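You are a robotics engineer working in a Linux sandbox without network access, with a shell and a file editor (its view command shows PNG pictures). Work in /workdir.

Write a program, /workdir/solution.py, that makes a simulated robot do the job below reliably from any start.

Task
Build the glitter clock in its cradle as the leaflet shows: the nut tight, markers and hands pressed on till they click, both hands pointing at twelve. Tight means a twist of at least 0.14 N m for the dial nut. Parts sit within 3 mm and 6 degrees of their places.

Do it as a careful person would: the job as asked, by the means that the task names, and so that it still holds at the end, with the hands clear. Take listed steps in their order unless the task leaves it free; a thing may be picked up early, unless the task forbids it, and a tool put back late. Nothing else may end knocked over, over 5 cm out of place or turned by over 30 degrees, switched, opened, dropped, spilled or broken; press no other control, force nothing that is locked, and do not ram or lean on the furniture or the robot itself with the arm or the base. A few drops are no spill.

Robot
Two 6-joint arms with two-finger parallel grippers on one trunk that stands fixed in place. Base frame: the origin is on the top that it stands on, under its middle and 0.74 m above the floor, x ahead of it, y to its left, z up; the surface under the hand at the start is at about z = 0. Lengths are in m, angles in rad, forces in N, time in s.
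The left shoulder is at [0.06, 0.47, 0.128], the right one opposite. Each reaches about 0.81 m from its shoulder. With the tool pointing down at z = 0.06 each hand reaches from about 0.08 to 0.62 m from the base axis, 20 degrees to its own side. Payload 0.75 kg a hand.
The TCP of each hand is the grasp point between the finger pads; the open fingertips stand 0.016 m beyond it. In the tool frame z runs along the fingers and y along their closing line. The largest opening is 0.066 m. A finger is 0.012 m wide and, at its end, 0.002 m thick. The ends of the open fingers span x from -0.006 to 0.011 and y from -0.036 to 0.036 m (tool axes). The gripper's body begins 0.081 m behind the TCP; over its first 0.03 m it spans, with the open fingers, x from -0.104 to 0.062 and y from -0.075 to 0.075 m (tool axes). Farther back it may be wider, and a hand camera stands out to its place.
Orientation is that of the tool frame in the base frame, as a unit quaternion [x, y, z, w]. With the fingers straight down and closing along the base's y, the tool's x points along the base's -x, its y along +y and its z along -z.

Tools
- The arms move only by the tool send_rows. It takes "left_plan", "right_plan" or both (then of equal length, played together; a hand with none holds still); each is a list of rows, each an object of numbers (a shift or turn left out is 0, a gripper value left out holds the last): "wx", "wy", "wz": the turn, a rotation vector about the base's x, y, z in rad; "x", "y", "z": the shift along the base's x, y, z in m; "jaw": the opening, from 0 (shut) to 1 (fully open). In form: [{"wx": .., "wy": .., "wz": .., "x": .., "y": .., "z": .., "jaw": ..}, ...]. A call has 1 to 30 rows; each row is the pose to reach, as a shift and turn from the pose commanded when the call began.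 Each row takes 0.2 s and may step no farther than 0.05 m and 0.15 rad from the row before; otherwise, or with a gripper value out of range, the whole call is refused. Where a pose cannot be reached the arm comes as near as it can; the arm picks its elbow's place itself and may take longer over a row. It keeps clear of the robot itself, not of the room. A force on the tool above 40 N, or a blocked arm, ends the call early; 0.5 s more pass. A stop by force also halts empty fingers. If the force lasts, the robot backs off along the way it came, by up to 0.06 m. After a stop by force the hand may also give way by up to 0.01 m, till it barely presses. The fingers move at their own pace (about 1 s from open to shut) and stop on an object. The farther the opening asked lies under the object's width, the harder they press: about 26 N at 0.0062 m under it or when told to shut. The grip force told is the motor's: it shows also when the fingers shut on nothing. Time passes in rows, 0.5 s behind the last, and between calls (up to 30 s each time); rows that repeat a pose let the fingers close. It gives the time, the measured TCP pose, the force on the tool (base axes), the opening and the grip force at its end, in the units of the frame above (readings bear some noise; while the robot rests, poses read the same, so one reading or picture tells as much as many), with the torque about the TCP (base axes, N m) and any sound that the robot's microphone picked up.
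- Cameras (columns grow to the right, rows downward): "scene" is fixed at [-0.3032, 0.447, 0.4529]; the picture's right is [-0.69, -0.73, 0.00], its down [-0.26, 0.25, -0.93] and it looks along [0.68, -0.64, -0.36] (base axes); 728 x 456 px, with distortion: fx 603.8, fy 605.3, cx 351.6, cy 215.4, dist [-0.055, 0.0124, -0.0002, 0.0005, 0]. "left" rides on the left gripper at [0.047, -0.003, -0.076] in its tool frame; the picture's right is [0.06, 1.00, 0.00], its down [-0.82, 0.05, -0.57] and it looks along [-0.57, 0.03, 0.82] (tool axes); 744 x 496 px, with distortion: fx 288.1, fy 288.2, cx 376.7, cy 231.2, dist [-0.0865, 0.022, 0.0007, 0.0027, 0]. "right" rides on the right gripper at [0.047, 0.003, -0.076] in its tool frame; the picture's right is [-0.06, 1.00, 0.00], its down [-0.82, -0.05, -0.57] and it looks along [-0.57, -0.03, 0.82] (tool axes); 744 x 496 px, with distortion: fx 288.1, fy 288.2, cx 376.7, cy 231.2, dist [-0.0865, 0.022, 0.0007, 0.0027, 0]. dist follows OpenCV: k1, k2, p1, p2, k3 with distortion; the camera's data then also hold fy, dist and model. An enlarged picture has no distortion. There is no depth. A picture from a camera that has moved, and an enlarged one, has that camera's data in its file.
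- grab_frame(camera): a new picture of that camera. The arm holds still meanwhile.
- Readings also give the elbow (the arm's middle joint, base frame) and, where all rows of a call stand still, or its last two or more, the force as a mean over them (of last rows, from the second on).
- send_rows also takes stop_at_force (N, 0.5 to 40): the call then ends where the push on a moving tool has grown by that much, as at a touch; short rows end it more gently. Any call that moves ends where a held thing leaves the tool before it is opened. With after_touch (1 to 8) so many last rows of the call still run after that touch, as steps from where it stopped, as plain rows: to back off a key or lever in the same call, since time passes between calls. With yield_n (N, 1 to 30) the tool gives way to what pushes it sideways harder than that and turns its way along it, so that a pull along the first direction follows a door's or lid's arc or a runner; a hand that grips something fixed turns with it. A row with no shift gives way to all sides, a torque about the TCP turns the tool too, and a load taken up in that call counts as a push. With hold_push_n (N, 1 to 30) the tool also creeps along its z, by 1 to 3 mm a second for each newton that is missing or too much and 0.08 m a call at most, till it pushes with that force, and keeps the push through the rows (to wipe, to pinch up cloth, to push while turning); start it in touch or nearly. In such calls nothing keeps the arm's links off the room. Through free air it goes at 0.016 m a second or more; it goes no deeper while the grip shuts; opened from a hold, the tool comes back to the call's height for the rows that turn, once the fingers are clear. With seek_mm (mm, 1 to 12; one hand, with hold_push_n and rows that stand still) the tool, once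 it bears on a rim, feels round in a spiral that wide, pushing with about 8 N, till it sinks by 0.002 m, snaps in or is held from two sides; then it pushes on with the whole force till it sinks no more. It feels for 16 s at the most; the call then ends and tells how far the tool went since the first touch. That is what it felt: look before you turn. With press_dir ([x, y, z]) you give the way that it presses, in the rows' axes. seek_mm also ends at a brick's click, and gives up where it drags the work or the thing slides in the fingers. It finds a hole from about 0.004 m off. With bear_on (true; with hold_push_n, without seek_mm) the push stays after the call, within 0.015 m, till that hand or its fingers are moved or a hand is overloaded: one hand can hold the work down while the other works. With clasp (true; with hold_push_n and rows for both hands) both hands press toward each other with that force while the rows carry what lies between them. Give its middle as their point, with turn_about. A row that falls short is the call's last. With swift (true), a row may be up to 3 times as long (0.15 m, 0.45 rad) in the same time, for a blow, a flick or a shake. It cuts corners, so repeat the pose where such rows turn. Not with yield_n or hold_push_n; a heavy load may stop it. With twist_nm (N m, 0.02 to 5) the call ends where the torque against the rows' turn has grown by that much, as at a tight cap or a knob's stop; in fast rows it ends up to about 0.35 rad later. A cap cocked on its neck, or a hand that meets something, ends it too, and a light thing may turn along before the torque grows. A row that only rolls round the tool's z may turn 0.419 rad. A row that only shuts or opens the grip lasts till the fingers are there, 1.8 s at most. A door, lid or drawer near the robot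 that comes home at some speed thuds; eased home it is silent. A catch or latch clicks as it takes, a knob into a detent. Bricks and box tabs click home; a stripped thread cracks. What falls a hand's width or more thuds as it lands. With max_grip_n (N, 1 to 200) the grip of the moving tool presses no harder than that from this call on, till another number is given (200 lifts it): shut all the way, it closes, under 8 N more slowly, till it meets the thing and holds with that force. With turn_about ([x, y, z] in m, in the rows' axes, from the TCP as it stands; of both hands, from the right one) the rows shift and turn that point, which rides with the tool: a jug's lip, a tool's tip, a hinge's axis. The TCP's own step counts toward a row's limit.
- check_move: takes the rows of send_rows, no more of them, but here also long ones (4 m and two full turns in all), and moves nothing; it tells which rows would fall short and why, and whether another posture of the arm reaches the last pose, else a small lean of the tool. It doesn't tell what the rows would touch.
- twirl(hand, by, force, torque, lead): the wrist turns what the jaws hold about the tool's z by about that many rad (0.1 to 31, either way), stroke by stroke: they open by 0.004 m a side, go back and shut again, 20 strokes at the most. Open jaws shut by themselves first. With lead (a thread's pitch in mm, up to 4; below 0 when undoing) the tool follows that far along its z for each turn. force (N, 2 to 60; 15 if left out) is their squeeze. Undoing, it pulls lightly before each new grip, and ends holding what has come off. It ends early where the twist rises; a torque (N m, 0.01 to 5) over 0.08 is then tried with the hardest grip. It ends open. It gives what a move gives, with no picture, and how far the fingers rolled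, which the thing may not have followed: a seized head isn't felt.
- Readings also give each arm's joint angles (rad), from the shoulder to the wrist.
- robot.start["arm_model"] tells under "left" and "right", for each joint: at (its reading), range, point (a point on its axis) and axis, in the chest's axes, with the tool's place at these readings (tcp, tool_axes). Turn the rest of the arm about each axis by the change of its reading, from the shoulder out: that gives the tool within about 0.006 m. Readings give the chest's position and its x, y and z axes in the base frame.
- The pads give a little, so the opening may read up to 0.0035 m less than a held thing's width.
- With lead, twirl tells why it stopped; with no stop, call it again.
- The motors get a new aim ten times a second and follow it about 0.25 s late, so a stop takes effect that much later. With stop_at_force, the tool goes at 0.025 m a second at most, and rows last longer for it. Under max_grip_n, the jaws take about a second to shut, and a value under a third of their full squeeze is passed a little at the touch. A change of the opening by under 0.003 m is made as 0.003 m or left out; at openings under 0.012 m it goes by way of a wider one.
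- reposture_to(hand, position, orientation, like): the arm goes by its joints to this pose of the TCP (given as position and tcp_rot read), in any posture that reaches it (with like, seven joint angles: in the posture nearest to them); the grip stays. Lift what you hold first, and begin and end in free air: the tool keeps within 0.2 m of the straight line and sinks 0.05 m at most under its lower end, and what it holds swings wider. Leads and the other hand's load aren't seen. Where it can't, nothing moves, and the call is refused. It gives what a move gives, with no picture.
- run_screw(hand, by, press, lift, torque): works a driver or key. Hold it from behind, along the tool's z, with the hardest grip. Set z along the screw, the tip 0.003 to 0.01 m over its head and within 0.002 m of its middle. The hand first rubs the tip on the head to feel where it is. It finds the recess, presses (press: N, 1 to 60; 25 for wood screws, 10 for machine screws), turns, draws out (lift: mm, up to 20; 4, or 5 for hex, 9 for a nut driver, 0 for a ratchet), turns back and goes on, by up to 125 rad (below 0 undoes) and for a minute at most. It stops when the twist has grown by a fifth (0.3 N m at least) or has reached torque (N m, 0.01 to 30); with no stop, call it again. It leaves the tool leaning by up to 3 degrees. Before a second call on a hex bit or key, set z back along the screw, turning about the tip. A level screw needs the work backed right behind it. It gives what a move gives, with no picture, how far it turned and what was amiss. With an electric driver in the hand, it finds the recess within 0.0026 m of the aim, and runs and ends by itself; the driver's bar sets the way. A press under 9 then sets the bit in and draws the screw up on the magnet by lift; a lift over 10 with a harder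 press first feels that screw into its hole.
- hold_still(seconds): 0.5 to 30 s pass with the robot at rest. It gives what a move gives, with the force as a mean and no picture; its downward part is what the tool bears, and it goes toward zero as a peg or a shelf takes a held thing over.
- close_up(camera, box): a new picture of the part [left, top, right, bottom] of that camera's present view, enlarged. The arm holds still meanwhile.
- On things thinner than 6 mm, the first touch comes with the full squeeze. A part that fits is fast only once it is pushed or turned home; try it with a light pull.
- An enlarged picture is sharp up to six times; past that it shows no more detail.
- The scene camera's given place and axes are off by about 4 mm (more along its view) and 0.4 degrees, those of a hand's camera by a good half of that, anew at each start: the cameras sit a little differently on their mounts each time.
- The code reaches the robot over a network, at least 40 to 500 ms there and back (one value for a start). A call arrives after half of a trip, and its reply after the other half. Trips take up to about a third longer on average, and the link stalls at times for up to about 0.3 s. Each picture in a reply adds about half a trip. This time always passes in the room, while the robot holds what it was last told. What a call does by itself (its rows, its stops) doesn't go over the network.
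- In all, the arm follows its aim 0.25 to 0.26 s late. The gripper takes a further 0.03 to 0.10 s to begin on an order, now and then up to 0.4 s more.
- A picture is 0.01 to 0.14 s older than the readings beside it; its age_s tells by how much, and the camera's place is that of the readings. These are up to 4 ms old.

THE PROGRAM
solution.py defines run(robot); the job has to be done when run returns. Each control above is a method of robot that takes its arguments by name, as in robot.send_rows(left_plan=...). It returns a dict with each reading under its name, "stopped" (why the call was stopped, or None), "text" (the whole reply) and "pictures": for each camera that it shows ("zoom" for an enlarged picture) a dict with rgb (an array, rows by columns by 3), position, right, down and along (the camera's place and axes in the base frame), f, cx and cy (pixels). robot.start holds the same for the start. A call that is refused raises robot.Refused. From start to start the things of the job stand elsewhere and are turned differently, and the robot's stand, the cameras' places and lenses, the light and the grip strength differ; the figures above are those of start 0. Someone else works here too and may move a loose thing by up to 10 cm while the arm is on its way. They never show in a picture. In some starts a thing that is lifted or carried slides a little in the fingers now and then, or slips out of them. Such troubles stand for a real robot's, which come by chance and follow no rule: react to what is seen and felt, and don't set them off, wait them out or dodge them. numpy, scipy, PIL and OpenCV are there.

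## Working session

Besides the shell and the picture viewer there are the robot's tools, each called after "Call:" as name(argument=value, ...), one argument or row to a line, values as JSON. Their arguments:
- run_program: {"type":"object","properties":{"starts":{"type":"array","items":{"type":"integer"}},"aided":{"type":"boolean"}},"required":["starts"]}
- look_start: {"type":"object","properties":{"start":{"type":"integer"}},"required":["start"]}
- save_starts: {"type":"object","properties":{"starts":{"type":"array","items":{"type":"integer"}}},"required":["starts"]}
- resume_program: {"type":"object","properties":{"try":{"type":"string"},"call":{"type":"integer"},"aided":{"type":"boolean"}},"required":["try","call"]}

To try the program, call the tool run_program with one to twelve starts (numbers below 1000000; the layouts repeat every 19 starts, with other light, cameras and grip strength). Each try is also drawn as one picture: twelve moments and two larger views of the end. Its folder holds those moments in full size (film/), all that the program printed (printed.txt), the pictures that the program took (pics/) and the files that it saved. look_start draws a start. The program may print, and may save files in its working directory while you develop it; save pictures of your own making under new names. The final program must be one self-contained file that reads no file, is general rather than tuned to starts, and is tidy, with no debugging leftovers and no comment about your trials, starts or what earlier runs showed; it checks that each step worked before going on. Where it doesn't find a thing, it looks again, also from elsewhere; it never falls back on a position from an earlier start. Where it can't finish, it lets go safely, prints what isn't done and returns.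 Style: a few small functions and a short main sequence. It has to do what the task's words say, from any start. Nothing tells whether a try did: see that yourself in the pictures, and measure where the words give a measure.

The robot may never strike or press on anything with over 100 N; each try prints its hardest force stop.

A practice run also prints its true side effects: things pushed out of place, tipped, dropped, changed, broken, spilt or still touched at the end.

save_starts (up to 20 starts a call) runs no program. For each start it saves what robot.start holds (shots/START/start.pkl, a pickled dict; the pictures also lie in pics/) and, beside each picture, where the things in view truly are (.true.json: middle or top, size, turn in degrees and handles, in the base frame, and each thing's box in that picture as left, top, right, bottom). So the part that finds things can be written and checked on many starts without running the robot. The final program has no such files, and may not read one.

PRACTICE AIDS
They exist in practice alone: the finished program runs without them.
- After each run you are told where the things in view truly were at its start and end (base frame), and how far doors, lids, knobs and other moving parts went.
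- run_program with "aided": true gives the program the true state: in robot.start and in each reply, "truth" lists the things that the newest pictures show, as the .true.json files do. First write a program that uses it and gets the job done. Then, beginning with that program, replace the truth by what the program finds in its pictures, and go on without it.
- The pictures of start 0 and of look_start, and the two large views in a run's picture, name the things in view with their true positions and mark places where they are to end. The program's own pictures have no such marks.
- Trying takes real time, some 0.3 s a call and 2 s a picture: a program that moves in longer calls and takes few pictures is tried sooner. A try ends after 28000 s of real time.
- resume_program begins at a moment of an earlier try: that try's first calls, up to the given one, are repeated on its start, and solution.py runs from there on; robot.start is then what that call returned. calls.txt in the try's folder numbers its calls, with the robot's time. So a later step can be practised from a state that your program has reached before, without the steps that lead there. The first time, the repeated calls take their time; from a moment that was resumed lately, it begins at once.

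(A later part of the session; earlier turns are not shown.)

Call:
run_program(
  starts=[72,73,74,75,76,77,78,79,80,81,82,83],
)

```text
start 72: the program ran to its end; ended at 2083 s after 1113 calls; force stops 0; side effects: none; picture: runs/071_start72/film.png
truly, at the start (base frame, m): clock cradle middle [0.364, -0.244, 0.021], turned -17.0 degrees; clock movement middle [0.215, -0.194, 0.024], turned -63.0 degrees; glitter clock dial middle [0.329, -0.451, 0.05], turned -108.0 degrees; dial nut middle [0.488, -0.137, 0.005], turned 138.0 degrees; small hour marker middle [0.095, 0.108, 0.007], turned -140.0 degrees; small hour marker middle [0.327, 0.024, 0.015], turned -89.0 degrees; large hour marker middle [0.308, 0.079, 0.012], turned -90.0 degrees; small hour marker middle [0.391, 0.043, 0.007], turned 84.0 degrees; large hour marker middle [0.308, -0.056, 0.012], turned -90.0 degrees; small hour marker middle [0.209, -0.052, 0.007], turned -55.0 degrees; small hour marker middle [0.308, -0.011, 0.012], turned -90.0 degrees; large hour marker middle [0.428, -0.094, 0.008], turned -180.0 degrees; small hour marker middle [0.353, 0.079, 0.012], turned -90.0 degrees; small hour marker middle [0.363, -0.086, 0.007], turned 43.0 degrees; large hour marker middle [0.11, -0.005, 0.008], turned 117.0 degrees; hour hand middle [0.481, -0.055, 0.004], turned 134.0 degrees
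truly, at the end (base frame, m): clock cradle middle [0.358, -0.25, 0.021], turned -19.0 degrees; clock movement middle [0.36, -0.246, 0.053], turned -19.0 degrees; glitter clock dial middle [0.358, -0.25, 0.047], turned -20.0 degrees; dial nut middle [0.359, -0.25, 0.056], turned -45.0 degrees; small hour marker middle [0.37, -0.315, 0.055], turned 38.0 degrees; small hour marker middle [0.308, -0.293, 0.055], turned 144.0 degrees; large hour marker middle [0.296, -0.228, 0.055], turned -94.0 degrees; small hour marker middle [0.293, -0.262, 0.055], turned -42.0 degrees; small hour marker middle [0.408, -0.208, 0.055], turned -81.0 degrees; large hour marker middle [0.42, -0.272, 0.055], turned -126.0 degrees; small hour marker middle [0.423, -0.238, 0.055], turned 94.0 degrees; small hour marker middle [0.401, -0.301, 0.055], turned -143.0 degrees; large hour marker middle [0.336, -0.313, 0.055], turned 19.0 degrees; small hour marker middle [0.315, -0.2, 0.055], turned 115.0 degrees; small hour marker middle [0.346, -0.186, 0.055], turned -65.0 degrees; large hour marker middle [0.38, -0.188, 0.055], turned 122.0 degrees
Trouble with the movement: the movement cannot be made out

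start 73: the program ran to its end; ended at 1876 s after 949 calls; force stops 0; side effects: none; picture: runs/071_start73/film.png
truly, at the start (base frame, m): clock cradle middle [0.325, -0.262, 0.021], turned -55.0 degrees; clock movement middle [0.175, -0.306, 0.024], turned -94.0 degrees; glitter clock dial middle [0.266, -0.469, 0.05], turned -107.0 degrees; dial nut middle [0.365, -0.014, 0.005], turned -66.0 degrees; small hour marker middle [0.213, 0.079, 0.012], turned -90.0 degrees; small hour marker middle [0.283, 0.04, 0.015], turned 113.0 degrees; large hour marker middle [0.258, 0.079, 0.012], turned -90.0 degrees; small hour marker middle [0.448, 0.062, 0.007], turned -133.0 degrees; small hour marker middle [0.319, -0.122, 0.007], turned -125.0 degrees; large hour marker middle [0.14, -0.217, 0.008], turned -11.0 degrees; small hour marker middle [0.166, -0.182, 0.007], turned 165.0 degrees; small hour marker middle [0.258, -0.011, 0.012], turned -90.0 degrees; large hour marker middle [0.303, -0.011, 0.012], turned -90.0 degrees; small hour marker middle [0.303, 0.079, 0.012], turned -90.0 degrees; small hour marker middle [0.303, -0.056, 0.012], turned -90.0 degrees; large hour marker middle [0.116, 0.047, 0.008], turned 117.0 degrees
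truly, at the end (base frame, m): clock cradle middle [0.321, -0.265, 0.021], turned -56.0 degrees; clock movement middle [0.325, -0.263, 0.053], turned -56.0 degrees; glitter clock dial middle [0.321, -0.266, 0.047], turned -56.0 degrees; dial nut middle [0.321, -0.265, 0.056], turned -53.0 degrees; small hour marker middle [0.262, -0.237, 0.055], turned 172.0 degrees; small hour marker middle [0.255, -0.27, 0.055], turned 69.0 degrees; large hour marker middle [0.284, -0.211, 0.055], turned 136.0 degrees; small hour marker middle [0.35, -0.206, 0.055], turned 17.0 degrees; small hour marker middle [0.326, -0.331, 0.055], turned 75.0 degrees; large hour marker middle [0.376, -0.229, 0.055], turned -88.0 degrees; small hour marker middle [0.387, -0.261, 0.055], turned -171.0 degrees; small hour marker middle [0.292, -0.325, 0.055], turned -116.0 degrees; large hour marker middle [0.358, -0.32, 0.055], turned -164.0 degrees; small hour marker middle [0.316, -0.2, 0.055], turned -111.0 degrees; small hour marker middle [0.38, -0.294, 0.055], turned -99.0 degrees; large hour marker middle [0.266, -0.303, 0.055], turned 162.0 degrees

start 74: the program ran to its end; ended at 2143 s after 1097 calls; force stops 0; side effects: none; picture: runs/071_start74/film.png
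truly, at the start (base frame, m): clock cradle middle [0.363, -0.255, 0.021], turned 81.0 degrees; clock movement middle [0.197, -0.252, 0.024], turned 146.0 degrees; glitter clock dial middle [0.386, -0.477, 0.05], turned -117.0 degrees; dial nut middle [0.475, -0.161, 0.005], turned -117.0 degrees; small hour marker middle [0.173, -0.012, 0.007], turned -72.0 degrees; small hour marker middle [0.308, 0.034, 0.012], turned -90.0 degrees; large hour marker middle [0.308, 0.079, 0.012], turned -90.0 degrees; small hour marker middle [0.353, 0.034, 0.012], turned -90.0 degrees; small hour marker middle [0.186, -0.068, 0.007], turned 7.0 degrees; large hour marker middle [0.229, -0.151, 0.008], turned -138.0 degrees; small hour marker middle [0.15, -0.091, 0.007], turned -77.0 degrees; small hour marker middle [0.308, -0.011, 0.012], turned -90.0 degrees; large hour marker middle [0.465, -0.113, 0.008], turned -33.0 degrees; small hour marker middle [0.485, 0.053, 0.007], turned -37.0 degrees; small hour marker middle [0.364, -0.148, 0.007], turned -111.0 degrees; large hour marker middle [0.263, 0.034, 0.012], turned -90.0 degrees
truly, at the end (base frame, m): clock cradle middle [0.361, -0.259, 0.021], turned 80.0 degrees; clock movement middle [0.356, -0.258, 0.053], turned 80.0 degrees; glitter clock dial middle [0.361, -0.259, 0.047], turned 79.0 degrees; dial nut middle [0.361, -0.259, 0.056], turned 82.0 degrees; small hour marker middle [0.423, -0.237, 0.055], turned 111.0 degrees; small hour marker middle [0.382, -0.321, 0.055], turned -126.0 degrees; large hour marker middle [0.348, -0.324, 0.055], turned -138.0 degrees; small hour marker middle [0.317, -0.309, 0.055], turned -28.0 degrees; small hour marker middle [0.404, -0.209, 0.055], turned -16.0 degrees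; large hour marker middle [0.296, -0.246, 0.055], turned -82.0 degrees; small hour marker middle [0.311, -0.216, 0.055], turned 55.0 degrees; small hour marker middle [0.41, -0.302, 0.055], turned -91.0 degrees; large hour marker middle [0.373, -0.194, 0.055], turned 169.0 degrees; small hour marker middle [0.298, -0.281, 0.055], turned 156.0 degrees; small hour marker middle [0.339, -0.197, 0.055], turned 62.0 degrees; large hour marker middle [0.425, -0.271, 0.055], turned -121.0 degrees

start 75: the program ran to its end; ended at 2268 s after 1136 calls; force stops 0; side effects: none; picture: runs/071_start75/film.png
truly, at the start (base frame, m): clock cradle middle [0.39, -0.257, 0.021], turned -74.0 degrees; clock movement middle [0.156, -0.353, 0.024], turned 97.0 degrees; glitter clock dial middle [0.431, -0.447, 0.05], turned -81.0 degrees; dial nut middle [0.467, -0.129, 0.005], turned -136.0 degrees; small hour marker middle [0.104, -0.009, 0.007], turned 64.0 degrees; small hour marker middle [0.308, 0.034, 0.012], turned -90.0 degrees; large hour marker middle [0.308, 0.079, 0.012], turned -90.0 degrees; small hour marker middle [0.353, 0.034, 0.012], turned -90.0 degrees; small hour marker middle [0.194, 0.032, 0.007], turned -151.0 degrees; large hour marker middle [0.308, -0.056, 0.012], turned -90.0 degrees; small hour marker middle [0.295, -0.133, 0.007], turned -96.0 degrees; small hour marker middle [0.308, -0.011, 0.012], turned -90.0 degrees; large hour marker middle [0.353, -0.011, 0.012], turned -90.0 degrees; small hour marker middle [0.416, 0.054, 0.007], turned -25.0 degrees; small hour marker middle [0.441, -0.063, 0.007], turned 144.0 degrees; large hour marker middle [0.152, -0.064, 0.008], turned 35.0 degrees
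truly, at the end (base frame, m): clock cradle middle [0.381, -0.26, 0.021], turned -78.0 degrees; clock movement middle [0.386, -0.259, 0.053], turned -77.0 degrees; glitter clock dial middle [0.381, -0.26, 0.047], turned -77.0 degrees; dial nut middle [0.381, -0.26, 0.056], turned 76.0 degrees; small hour marker middle [0.444, -0.28, 0.055], turned 13.0 degrees; small hour marker middle [0.318, -0.241, 0.055], turned -114.0 degrees; large hour marker middle [0.367, -0.196, 0.055], turned 155.0 degrees; small hour marker middle [0.336, -0.212, 0.055], turned 145.0 degrees; small hour marker middle [0.333, -0.305, 0.055], turned 50.0 degrees; large hour marker middle [0.396, -0.325, 0.055], turned -96.0 degrees; small hour marker middle [0.426, -0.309, 0.055], turned 165.0 degrees; small hour marker middle [0.361, -0.323, 0.055], turned -111.0 degrees; large hour marker middle [0.317, -0.275, 0.055], turned -171.0 degrees; small hour marker middle [0.43, -0.215, 0.055], turned -150.0 degrees; small hour marker middle [0.401, -0.197, 0.055], turned -139.0 degrees; large hour marker middle [0.445, -0.246, 0.055], turned 39.0 degrees

start 76: the program ran to its end; ended at 2332 s after 1194 calls; force stops 0; side effects: none; picture: runs/071_start76/film.png
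truly, at the start (base frame, m): clock cradle middle [0.404, -0.241, 0.021], turned -178.0 degrees; clock movement middle [0.113, -0.256, 0.024], turned -76.0 degrees; glitter clock dial middle [0.408, -0.453, 0.05], turned -84.0 degrees; dial nut middle [0.437, -0.04, 0.005], turned -122.0 degrees; small hour marker middle [0.192, 0.111, 0.007], turned 105.0 degrees; small hour marker middle [0.308, 0.034, 0.012], turned -90.0 degrees; large hour marker middle [0.308, 0.079, 0.012], turned -90.0 degrees; small hour marker middle [0.353, 0.034, 0.012], turned -90.0 degrees; small hour marker middle [0.263, -0.011, 0.012], turned -90.0 degrees; large hour marker middle [0.308, -0.056, 0.012], turned -90.0 degrees; small hour marker middle [0.236, -0.134, 0.007], turned 20.0 degrees; small hour marker middle [0.308, -0.011, 0.012], turned -90.0 degrees; large hour marker middle [0.317, -0.142, 0.008], turned 90.0 degrees; small hour marker middle [0.482, 0.025, 0.007], turned -17.0 degrees; small hour marker middle [0.278, -0.198, 0.007], turned -131.0 degrees; large hour marker middle [0.113, -0.051, 0.008], turned 40.0 degrees
truly, at the end (base frame, m): clock cradle middle [0.404, -0.243, 0.021], turned -179.0 degrees; clock movement middle [0.403, -0.248, 0.053], turned -179.0 degrees; glitter clock dial middle [0.404, -0.243, 0.047], turned -179.0 degrees; dial nut middle [0.403, -0.243, 0.056], turned -154.0 degrees; small hour marker middle [0.461, -0.209, 0.055], turned -29.0 degrees; small hour marker middle [0.346, -0.21, 0.055], turned 165.0 degrees; large hour marker middle [0.47, -0.242, 0.055], turned -24.0 degrees; small hour marker middle [0.461, -0.275, 0.055], turned -95.0 degrees; small hour marker middle [0.436, -0.185, 0.055], turned 97.0 degrees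; large hour marker middle [0.403, -0.177, 0.055], turned 131.0 degrees; small hour marker middle [0.371, -0.3, 0.055], turned 7.0 degrees; small hour marker middle [0.37, -0.186, 0.055], turned 124.0 degrees; large hour marker middle [0.404, -0.309, 0.055], turned -164.0 degrees; small hour marker middle [0.437, -0.3, 0.055], turned -123.0 degrees; small hour marker middle [0.347, -0.276, 0.055], turned 29.0 degrees; large hour marker middle [0.338, -0.244, 0.055], turned -3.0 degrees
Trouble with the marker at 3: the large marker has not clicked
Trouble with the minute hand: the minute hand is no longer where it was

start 77: the program ran to its end; ended at 2613 s after 1269 calls; force stops 1, the hardest at 40 N; side effects: none; picture: runs/071_start77/film.png
truly, at the start (base frame, m): clock cradle middle [0.411, -0.211, 0.021], turned -12.0 degrees; clock movement middle [0.146, -0.276, 0.024], turned 57.0 degrees; glitter clock dial middle [0.349, -0.424, 0.05], turned -95.0 degrees; dial nut middle [0.481, -0.083, 0.005], turned 160.0 degrees; small hour marker middle [0.172, 0.055, 0.007], turned -145.0 degrees; small hour marker middle [0.308, 0.034, 0.012], turned -90.0 degrees; large hour marker middle [0.308, 0.079, 0.012], turned -90.0 degrees; small hour marker middle [0.353, 0.034, 0.012], turned -90.0 degrees; small hour marker middle [0.124, -0.111, 0.007], turned 24.0 degrees; large hour marker middle [0.273, -0.123, 0.008], turned -121.0 degrees; small hour marker middle [0.237, -0.162, 0.007], turned -11.0 degrees; small hour marker middle [0.299, -0.043, 0.013], turned 29.0 degrees; large hour marker middle [0.353, -0.011, 0.012], turned -90.0 degrees; small hour marker middle [0.4, 0.065, 0.007], turned 91.0 degrees; small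 hour marker middle [0.406, -0.09, 0.007], turned 102.0 degrees; large hour marker middle [0.263, 0.034, 0.012], turned -90.0 degrees
truly, at the end (base frame, m): clock cradle middle [0.404, -0.216, 0.021], turned -13.0 degrees; clock movement middle [0.405, -0.211, 0.053], turned -13.0 degrees; glitter clock dial middle [0.404, -0.216, 0.047], turned -13.0 degrees; dial nut middle [0.404, -0.216, 0.056], turned -86.0 degrees; small hour marker middle [0.452, -0.261, 0.055], turned 66.0 degrees; small hour marker middle [0.423, -0.28, 0.055], turned -70.0 degrees; large hour marker middle [0.34, -0.201, 0.055], turned 170.0 degrees; small hour marker middle [0.359, -0.264, 0.055], turned -37.0 degrees; small hour marker middle [0.449, -0.168, 0.055], turned 1.0 degrees; large hour marker middle [0.419, -0.152, 0.055], turned 137.0 degrees; small hour marker middle [0.467, -0.198, 0.055], turned 142.0 degrees; small hour marker middle [0.385, -0.153, 0.055], turned -7.0 degrees; large hour marker middle [0.389, -0.281, 0.055], turned -174.0 degrees; small hour marker middle [0.356, -0.171, 0.055], turned 40.0 degrees; small hour marker middle [0.341, -0.235, 0.055], turned -95.0 degrees; large hour marker middle [0.468, -0.231, 0.055], turned -56.0 degrees
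Trouble with the marker at 11: the lying small marker is no longer where it was
Trouble with the marker at 11: the small marker has not clicked
Trouble with the hour hand: the fingers did not get hold of the hour hand

start 78: the program ran to its end; ended at 1912 s after 969 calls; force stops 0; side effects: none; picture: runs/071_start78/film.png
truly, at the start (base frame, m): clock cradle middle [0.303, -0.224, 0.021], turned 167.0 degrees; clock movement middle [0.104, -0.326, 0.024], turned 115.0 degrees; glitter clock dial middle [0.256, -0.463, 0.05], turned -79.0 degrees; dial nut middle [0.39, -0.089, 0.005], turned -15.0 degrees; small hour marker middle [0.061, -0.077, 0.007], turned -115.0 degrees; small hour marker middle [0.258, -0.017, 0.012], turned -90.0 degrees; large hour marker middle [0.258, 0.028, 0.012], turned -90.0 degrees; small hour marker middle [0.303, -0.017, 0.012], turned -90.0 degrees; small hour marker middle [0.117, -0.125, 0.007], turned -106.0 degrees; large hour marker middle [0.258, -0.107, 0.012], turned -90.0 degrees; small hour marker middle [0.138, -0.215, 0.007], turned 48.0 degrees; small hour marker middle [0.258, -0.062, 0.012], turned -90.0 degrees; large hour marker middle [0.384, -0.049, 0.008], turned 153.0 degrees; small hour marker middle [0.345, 0.011, 0.007], turned -67.0 degrees; small hour marker middle [0.303, -0.107, 0.012], turned -90.0 degrees; large hour marker middle [0.213, -0.017, 0.012], turned -90.0 degrees
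truly, at the end (base frame, m): clock cradle middle [0.304, -0.224, 0.021], turned 166.0 degrees; clock movement middle [0.303, -0.228, 0.053], turned 166.0 degrees; glitter clock dial middle [0.304, -0.223, 0.047], turned 166.0 degrees; dial nut middle [0.305, -0.224, 0.056], turned -171.0 degrees; small hour marker middle [0.352, -0.269, 0.055], turned -106.0 degrees; small hour marker middle [0.351, -0.176, 0.055], turned -60.0 degrees; large hour marker middle [0.368, -0.24, 0.055], turned -73.0 degrees; small hour marker middle [0.368, -0.206, 0.055], turned -66.0 degrees; small hour marker middle [0.258, -0.27, 0.055], turned 134.0 degrees; large hour marker middle [0.288, -0.287, 0.055], turned 120.0 degrees; small hour marker middle [0.241, -0.241, 0.055], turned -13.0 degrees; small hour marker middle [0.287, -0.16, 0.055], turned -180.0 degrees; large hour marker middle [0.321, -0.159, 0.055], turned 28.0 degrees; small hour marker middle [0.322, -0.287, 0.055], turned 38.0 degrees; small hour marker middle [0.257, -0.177, 0.055], turned 152.0 degrees; large hour marker middle [0.241, -0.207, 0.055], turned -125.0 degrees
Trouble with the marker at 4: the right arm has no free way

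start 79: the program ran to its end; ended at 1838 s after 948 calls; force stops 0; side effects: none; picture: runs/071_start79/film.png
truly, at the start (base frame, m): clock cradle middle [0.318, -0.244, 0.021], turned -90.0 degrees; clock movement middle [0.063, -0.315, 0.024], turned -67.0 degrees; glitter clock dial middle [0.263, -0.446, 0.05], turned -98.0 degrees; dial nut middle [0.447, -0.2, 0.005], turned -179.0 degrees; small hour marker middle [0.181, 0.022, 0.007], turned 83.0 degrees; small hour marker middle [0.257, -0.01, 0.012], turned -91.0 degrees; large hour marker middle [0.258, 0.035, 0.012], turned -91.0 degrees; small hour marker middle [0.341, -0.019, 0.007], turned 115.0 degrees; small hour marker middle [0.212, -0.054, 0.012], turned -91.0 degrees; large hour marker middle [0.168, -0.192, 0.008], turned 9.0 degrees; small hour marker middle [0.153, -0.231, 0.007], turned 65.0 degrees; small hour marker middle [0.257, -0.055, 0.012], turned -91.0 degrees; large hour marker middle [0.302, -0.055, 0.012], turned -91.0 degrees; small hour marker middle [0.303, 0.035, 0.012], turned -91.0 degrees; small hour marker middle [0.343, -0.148, 0.007], turned -113.0 degrees; large hour marker middle [0.212, -0.009, 0.012], turned -91.0 degrees
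truly, at the end (base frame, m): clock cradle middle [0.317, -0.244, 0.021], turned -91.0 degrees; clock movement middle [0.322, -0.244, 0.053], turned -91.0 degrees; glitter clock dial middle [0.317, -0.244, 0.047], turned -91.0 degrees; dial nut middle [0.317, -0.244, 0.056], turned 127.0 degrees; small hour marker middle [0.285, -0.187, 0.055], turned 82.0 degrees; small hour marker middle [0.259, -0.276, 0.055], turned 117.0 degrees; large hour marker middle [0.318, -0.178, 0.055], turned 171.0 degrees; small hour marker middle [0.375, -0.212, 0.055], turned 74.0 degrees; small hour marker middle [0.349, -0.302, 0.055], turned -93.0 degrees; large hour marker middle [0.383, -0.245, 0.055], turned 52.0 degrees; small hour marker middle [0.374, -0.278, 0.055], turned 13.0 degrees; small hour marker middle [0.283, -0.301, 0.055], turned 111.0 degrees; large hour marker middle [0.316, -0.31, 0.055], turned -99.0 degrees; small hour marker middle [0.26, -0.21, 0.055], turned 154.0 degrees; small hour marker middle [0.351, -0.188, 0.055], turned -131.0 degrees; large hour marker middle [0.251, -0.243, 0.055], turned 159.0 degrees
Trouble with the marker at 10: the lying small marker is no longer where it was

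start 80: the program ran to its end; ended at 1821 s after 986 calls; force stops 0; side effects: none; picture: runs/071_start80/film.png
truly, at the start (base frame, m): clock cradle middle [0.379, -0.234, 0.021], turned -104.0 degrees; clock movement middle [0.198, -0.255, 0.024], turned -63.0 degrees; glitter clock dial middle [0.42, -0.422, 0.05], turned -85.0 degrees; dial nut middle [0.456, -0.083, 0.005], turned -92.0 degrees; small hour marker middle [0.088, 0.029, 0.007], turned 68.0 degrees; small hour marker middle [0.308, 0.034, 0.012], turned -90.0 degrees; large hour marker middle [0.308, 0.079, 0.012], turned -90.0 degrees; small hour marker middle [0.476, -0.042, 0.007], turned -105.0 degrees; small hour marker middle [0.263, -0.011, 0.012], turned -90.0 degrees; large hour marker middle [0.308, -0.056, 0.012], turned -90.0 degrees; small hour marker middle [0.164, -0.171, 0.007], turned -105.0 degrees; small hour marker middle [0.308, -0.011, 0.012], turned -90.0 degrees; large hour marker middle [0.416, -0.109, 0.008], turned -4.0 degrees; small hour marker middle [0.353, 0.079, 0.012], turned -90.0 degrees; small hour marker middle [0.38, -0.122, 0.007], turned -173.0 degrees; large hour marker middle [0.12, -0.035, 0.008], turned -131.0 degrees
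truly, at the end (base frame, m): clock cradle middle [0.378, -0.235, 0.021], turned -105.0 degrees; clock movement middle [0.383, -0.236, 0.053], turned -105.0 degrees; glitter clock dial middle [0.378, -0.235, 0.047], turned -106.0 degrees; dial nut middle [0.378, -0.235, 0.056], turned 170.0 degrees; small hour marker middle [0.361, -0.171, 0.055], turned -166.0 degrees; small hour marker middle [0.394, -0.299, 0.055], turned -158.0 degrees; large hour marker middle [0.395, -0.171, 0.055], turned -165.0 degrees; small hour marker middle [0.442, -0.219, 0.055], turned 118.0 degrees; small hour marker middle [0.331, -0.281, 0.055], turned 159.0 degrees; large hour marker middle [0.36, -0.299, 0.055], turned -86.0 degrees; small hour marker middle [0.424, -0.282, 0.055], turned 44.0 degrees; small hour marker middle [0.314, -0.251, 0.055], turned -79.0 degrees; large hour marker middle [0.314, -0.217, 0.055], turned 91.0 degrees; small hour marker middle [0.425, -0.189, 0.055], turned 143.0 degrees; small hour marker middle [0.332, -0.188, 0.055], turned -16.0 degrees; large hour marker middle [0.441, -0.253, 0.055], turned 44.0 degrees
Trouble with the marker at 8: the lying small marker is no longer where it was

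start 81: the program ran to its end; ended at 1874 s after 950 calls; force stops 0; side effects: none; picture: runs/071_start81/film.png
truly, at the start (base frame, m): clock cradle middle [0.368, -0.194, 0.021], turned -90.0 degrees; clock movement middle [0.225, -0.426, 0.024], turned -25.0 degrees; glitter clock dial middle [0.4, -0.463, 0.05], turned -69.0 degrees; dial nut middle [0.497, -0.039, 0.005], turned -17.0 degrees; small hour marker middle [0.256, 0.082, 0.012], turned -88.0 degrees; small hour marker middle [0.303, 0.039, 0.012], turned -88.0 degrees; large hour marker middle [0.301, 0.084, 0.012], turned -88.0 degrees; small hour marker middle [0.348, 0.04, 0.012], turned -88.0 degrees; small hour marker middle [0.26, -0.008, 0.012], turned -88.0 degrees; large hour marker middle [0.306, -0.051, 0.012], turned -88.0 degrees; small hour marker middle [0.252, -0.105, 0.007], turned -43.0 degrees; small hour marker middle [0.305, -0.006, 0.012], turned -88.0 degrees; large hour marker middle [0.457, -0.081, 0.008], turned -56.0 degrees; small hour marker middle [0.346, 0.085, 0.012], turned -88.0 degrees; small hour marker middle [0.351, -0.049, 0.012], turned -88.0 degrees; large hour marker middle [0.258, 0.037, 0.012], turned -88.0 degrees
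truly, at the end (base frame, m): clock cradle middle [0.36, -0.194, 0.021], turned -93.0 degrees; clock movement middle [0.365, -0.195, 0.053], turned -93.0 degrees; glitter clock dial middle [0.36, -0.195, 0.047], turned -93.0 degrees; dial nut middle [0.36, -0.195, 0.056], turned -177.0 degrees; small hour marker middle [0.33, -0.136, 0.055], turned 173.0 degrees; small hour marker middle [0.305, -0.158, 0.055], turned 135.0 degrees; large hour marker middle [0.364, -0.129, 0.055], turned 179.0 degrees; small hour marker middle [0.396, -0.139, 0.055], turned -144.0 degrees; small hour marker middle [0.415, -0.231, 0.055], turned -90.0 degrees; large hour marker middle [0.426, -0.198, 0.055], turned -106.0 degrees; small hour marker middle [0.324, -0.25, 0.055], turned 101.0 degrees; small hour marker middle [0.39, -0.254, 0.055], turned -172.0 degrees; large hour marker middle [0.294, -0.191, 0.055], turned -112.0 degrees; small hour marker middle [0.419, -0.165, 0.055], turned 138.0 degrees; small hour marker middle [0.301, -0.224, 0.055], turned -86.0 degrees; large hour marker middle [0.356, -0.261, 0.055], turned -100.0 degrees
Trouble with the movement: the movement is no longer where it was

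start 82: the program ran to its end; ended at 1582 s after 863 calls; force stops 0; side effects: none; picture: runs/071_start82/film.png
truly, at the start (base frame, m): clock cradle middle [0.268, -0.194, 0.021], turned -90.0 degrees; clock movement middle [0.171, -0.347, 0.024], turned -84.0 degrees; glitter clock dial middle [0.332, -0.414, 0.05], turned -89.0 degrees; dial nut middle [0.376, -0.106, 0.005], turned 87.0 degrees; small hour marker middle [0.168, 0.054, 0.012], turned -85.0 degrees; small hour marker middle [0.217, 0.013, 0.012], turned -85.0 degrees; large hour marker middle [0.213, 0.058, 0.012], turned -85.0 degrees; small hour marker middle [0.262, 0.017, 0.012], turned -85.0 degrees; small hour marker middle [0.176, -0.036, 0.012], turned -85.0 degrees; large hour marker middle [0.225, -0.076, 0.012], turned -85.0 degrees; small hour marker middle [0.132, -0.153, 0.007], turned 132.0 degrees; small hour marker middle [0.221, -0.032, 0.012], turned -85.0 degrees; large hour marker middle [0.266, -0.027, 0.012], turned -85.0 degrees; small hour marker middle [0.258, 0.062, 0.012], turned -85.0 degrees; small hour marker middle [0.145, -0.203, 0.007], turned 43.0 degrees; large hour marker middle [0.172, 0.009, 0.012], turned -85.0 degrees
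truly, at the end (base frame, m): clock cradle middle [0.265, -0.197, 0.021], turned -91.0 degrees; clock movement middle [0.27, -0.197, 0.053], turned -91.0 degrees; glitter clock dial middle [0.265, -0.197, 0.047], turned -92.0 degrees; dial nut middle [0.265, -0.197, 0.056], turned 79.0 degrees; small hour marker middle [0.233, -0.139, 0.055], turned -107.0 degrees; small hour marker middle [0.207, -0.229, 0.055], turned 126.0 degrees; large hour marker middle [0.266, -0.131, 0.055], turned 147.0 degrees; small hour marker middle [0.299, -0.141, 0.055], turned -91.0 degrees; small hour marker middle [0.321, -0.232, 0.055], turned -95.0 degrees; large hour marker middle [0.331, -0.199, 0.055], turned -52.0 degrees; small hour marker middle [0.23, -0.253, 0.055], turned 141.0 degrees; small hour marker middle [0.208, -0.163, 0.055], turned 135.0 degrees; large hour marker middle [0.263, -0.263, 0.055], turned -32.0 degrees; small hour marker middle [0.323, -0.166, 0.055], turned -108.0 degrees; small hour marker middle [0.296, -0.255, 0.055], turned 57.0 degrees; large hour marker middle [0.199, -0.195, 0.055], turned 150.0 degrees

start 83: the program ran to its end; ended at 2101 s after 1125 calls; force stops 0; side effects: none; picture: runs/071_start83/film.png
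truly, at the start (base frame, m): clock cradle middle [0.368, -0.194, 0.021], turned -90.0 degrees; clock movement middle [0.196, -0.216, 0.024], turned 93.0 degrees; glitter clock dial middle [0.323, -0.383, 0.05], turned -93.0 degrees; dial nut middle [0.481, -0.098, 0.005], turned 26.0 degrees; small hour marker middle [0.189, -0.051, 0.007], turned 157.0 degrees; small hour marker middle [0.308, 0.034, 0.012], turned -90.0 degrees; large hour marker middle [0.308, 0.079, 0.012], turned -90.0 degrees; small hour marker middle [0.353, 0.034, 0.012], turned -90.0 degrees; small hour marker middle [0.263, -0.011, 0.012], turned -90.0 degrees; large hour marker middle [0.261, -0.159, 0.008], turned 175.0 degrees; small hour marker middle [0.206, -0.141, 0.007], turned 97.0 degrees; small hour marker middle [0.308, -0.011, 0.012], turned -90.0 degrees; large hour marker middle [0.264, -0.106, 0.008], turned -171.0 degrees; small hour marker middle [0.443, 0.092, 0.007], turned -154.0 degrees; small hour marker middle [0.413, -0.044, 0.007], turned 131.0 degrees; large hour marker middle [0.144, -0.057, 0.008], turned -40.0 degrees
truly, at the end (base frame, m): clock cradle middle [0.367, -0.194, 0.021], turned -90.0 degrees; clock movement middle [0.372, -0.194, 0.053], turned -90.0 degrees; glitter clock dial middle [0.367, -0.193, 0.047], turned -91.0 degrees; dial nut middle [0.367, -0.194, 0.056], turned 7.0 degrees; small hour marker middle [0.334, -0.25, 0.055], turned -35.0 degrees; small hour marker middle [0.31, -0.16, 0.055], turned 145.0 degrees; large hour marker middle [0.368, -0.127, 0.055], turned 175.0 degrees; small hour marker middle [0.335, -0.136, 0.055], turned 127.0 degrees; small hour marker middle [0.4, -0.251, 0.055], turned 178.0 degrees;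 large hour marker middle [0.433, -0.194, 0.055], turned 135.0 degrees; small hour marker middle [0.424, -0.227, 0.055], turned 81.0 degrees; small hour marker middle [0.31, -0.226, 0.055], turned 163.0 degrees; large hour marker middle [0.301, -0.193, 0.055], turned -166.0 degrees; small hour marker middle [0.425, -0.161, 0.055], turned 15.0 degrees; small hour marker middle [0.401, -0.137, 0.055], turned -51.0 degrees; large hour marker middle [0.367, -0.259, 0.055], turned -113.0 degrees
Trouble with the marker at 3: the large marker has not clicked
```

```bash
cd /workdir/dev; cp /workdir/solution.py fallback_071.py; ls /workdir/runs/071_start72 /workdir/runs/071_start72/film; ls /workdir/runs/071_start72/pics | tail -8; for s in 72 73 74 75 76 77 78 79 80 81 82 83; do echo == $s; cat /workdir/runs/071_start$s/printed.txt; done; cat u.py
```

```text
/workdir/runs/071_start72:
calls.txt
film
film.png
pics
printed.txt
solution.py

/workdir/runs/071_start72/film:
00_0s.png
01_57s.png
02_127s.png
03_206s.png
04_319s.png
05_496s.png
06_760s.png
07_940s.png
08_1168s.png
09_1440s.png
10_1779s.png
11_2083s.png
994_right.json
994_right.png
995_zoom.json
995_zoom.png
997_right.json
997_right.png
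998_zoom.json
998_zoom.png
== 72
Trouble with the movement: the movement cannot be made out
== 73
== 74
== 75
== 76
Trouble with the marker at 3: the large marker has not clicked
Trouble with the minute hand: the minute hand is no longer where it was
== 77
Trouble with the marker at 11: the lying small marker is no longer where it was
Trouble with the marker at 11: the small marker has not clicked
Trouble with the hour hand: the fingers did not get hold of the hour hand
== 78
Trouble with the marker at 4: the right arm has no free way
== 79
Trouble with the marker at 10: the lying small marker is no longer where it was
== 80
Trouble with the marker at 8: the lying small marker is no longer where it was
== 81
Trouble with the movement: the movement is no longer where it was
== 82
== 83
Trouble with the marker at 3: the large marker has not clicked
"""offline: pictures of an unaided run, with the survey replayed"""
from o import *
import e_survey
class U:
    def __init__(s,name,quiet=True):
        s.dir=glob.glob(f'/workdir/runs/{name}*')[0]; s.F={int(os.path.basename(f).split('_')[0]):f for f in glob.glob(s.dir+'/pics/*.json') if 'true' not in f and '000_' not in f[-15:][:6] and 'left' not in f and 'scene' not in f}
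        s.F.pop(0,None); ref=Run('066_start41'); a=s.arm=ref.arm(1); a.errors=0*a.errors; a.calibrated=False; a.rounds=0; a.shunned=[]; a.width=.066; DIAL.pattern=None
        Q=sorted(s.F); b=builtins.log
        if quiet: builtins.log=lambda *x:None
        def picture(*x,**k):
            return s.pic(Q.pop(0))
        def view(*x,**k): return pose() if 'zoom' in s.F[Q[0]] else None
        a.picture,a.travel,a.view=picture,lambda *x,**k:None,view; a.partner=a; survey(a); builtins.log=b; s.scene=a.scene
    def pic(s,k,opening=.066):
        j=json.load(open(s.F[k])); j['rgb']=cv2.imread(s.F[k][:-5]+'.png')[:,:,::-1]; j['opening']=opening; return s.arm.develop(j)
```

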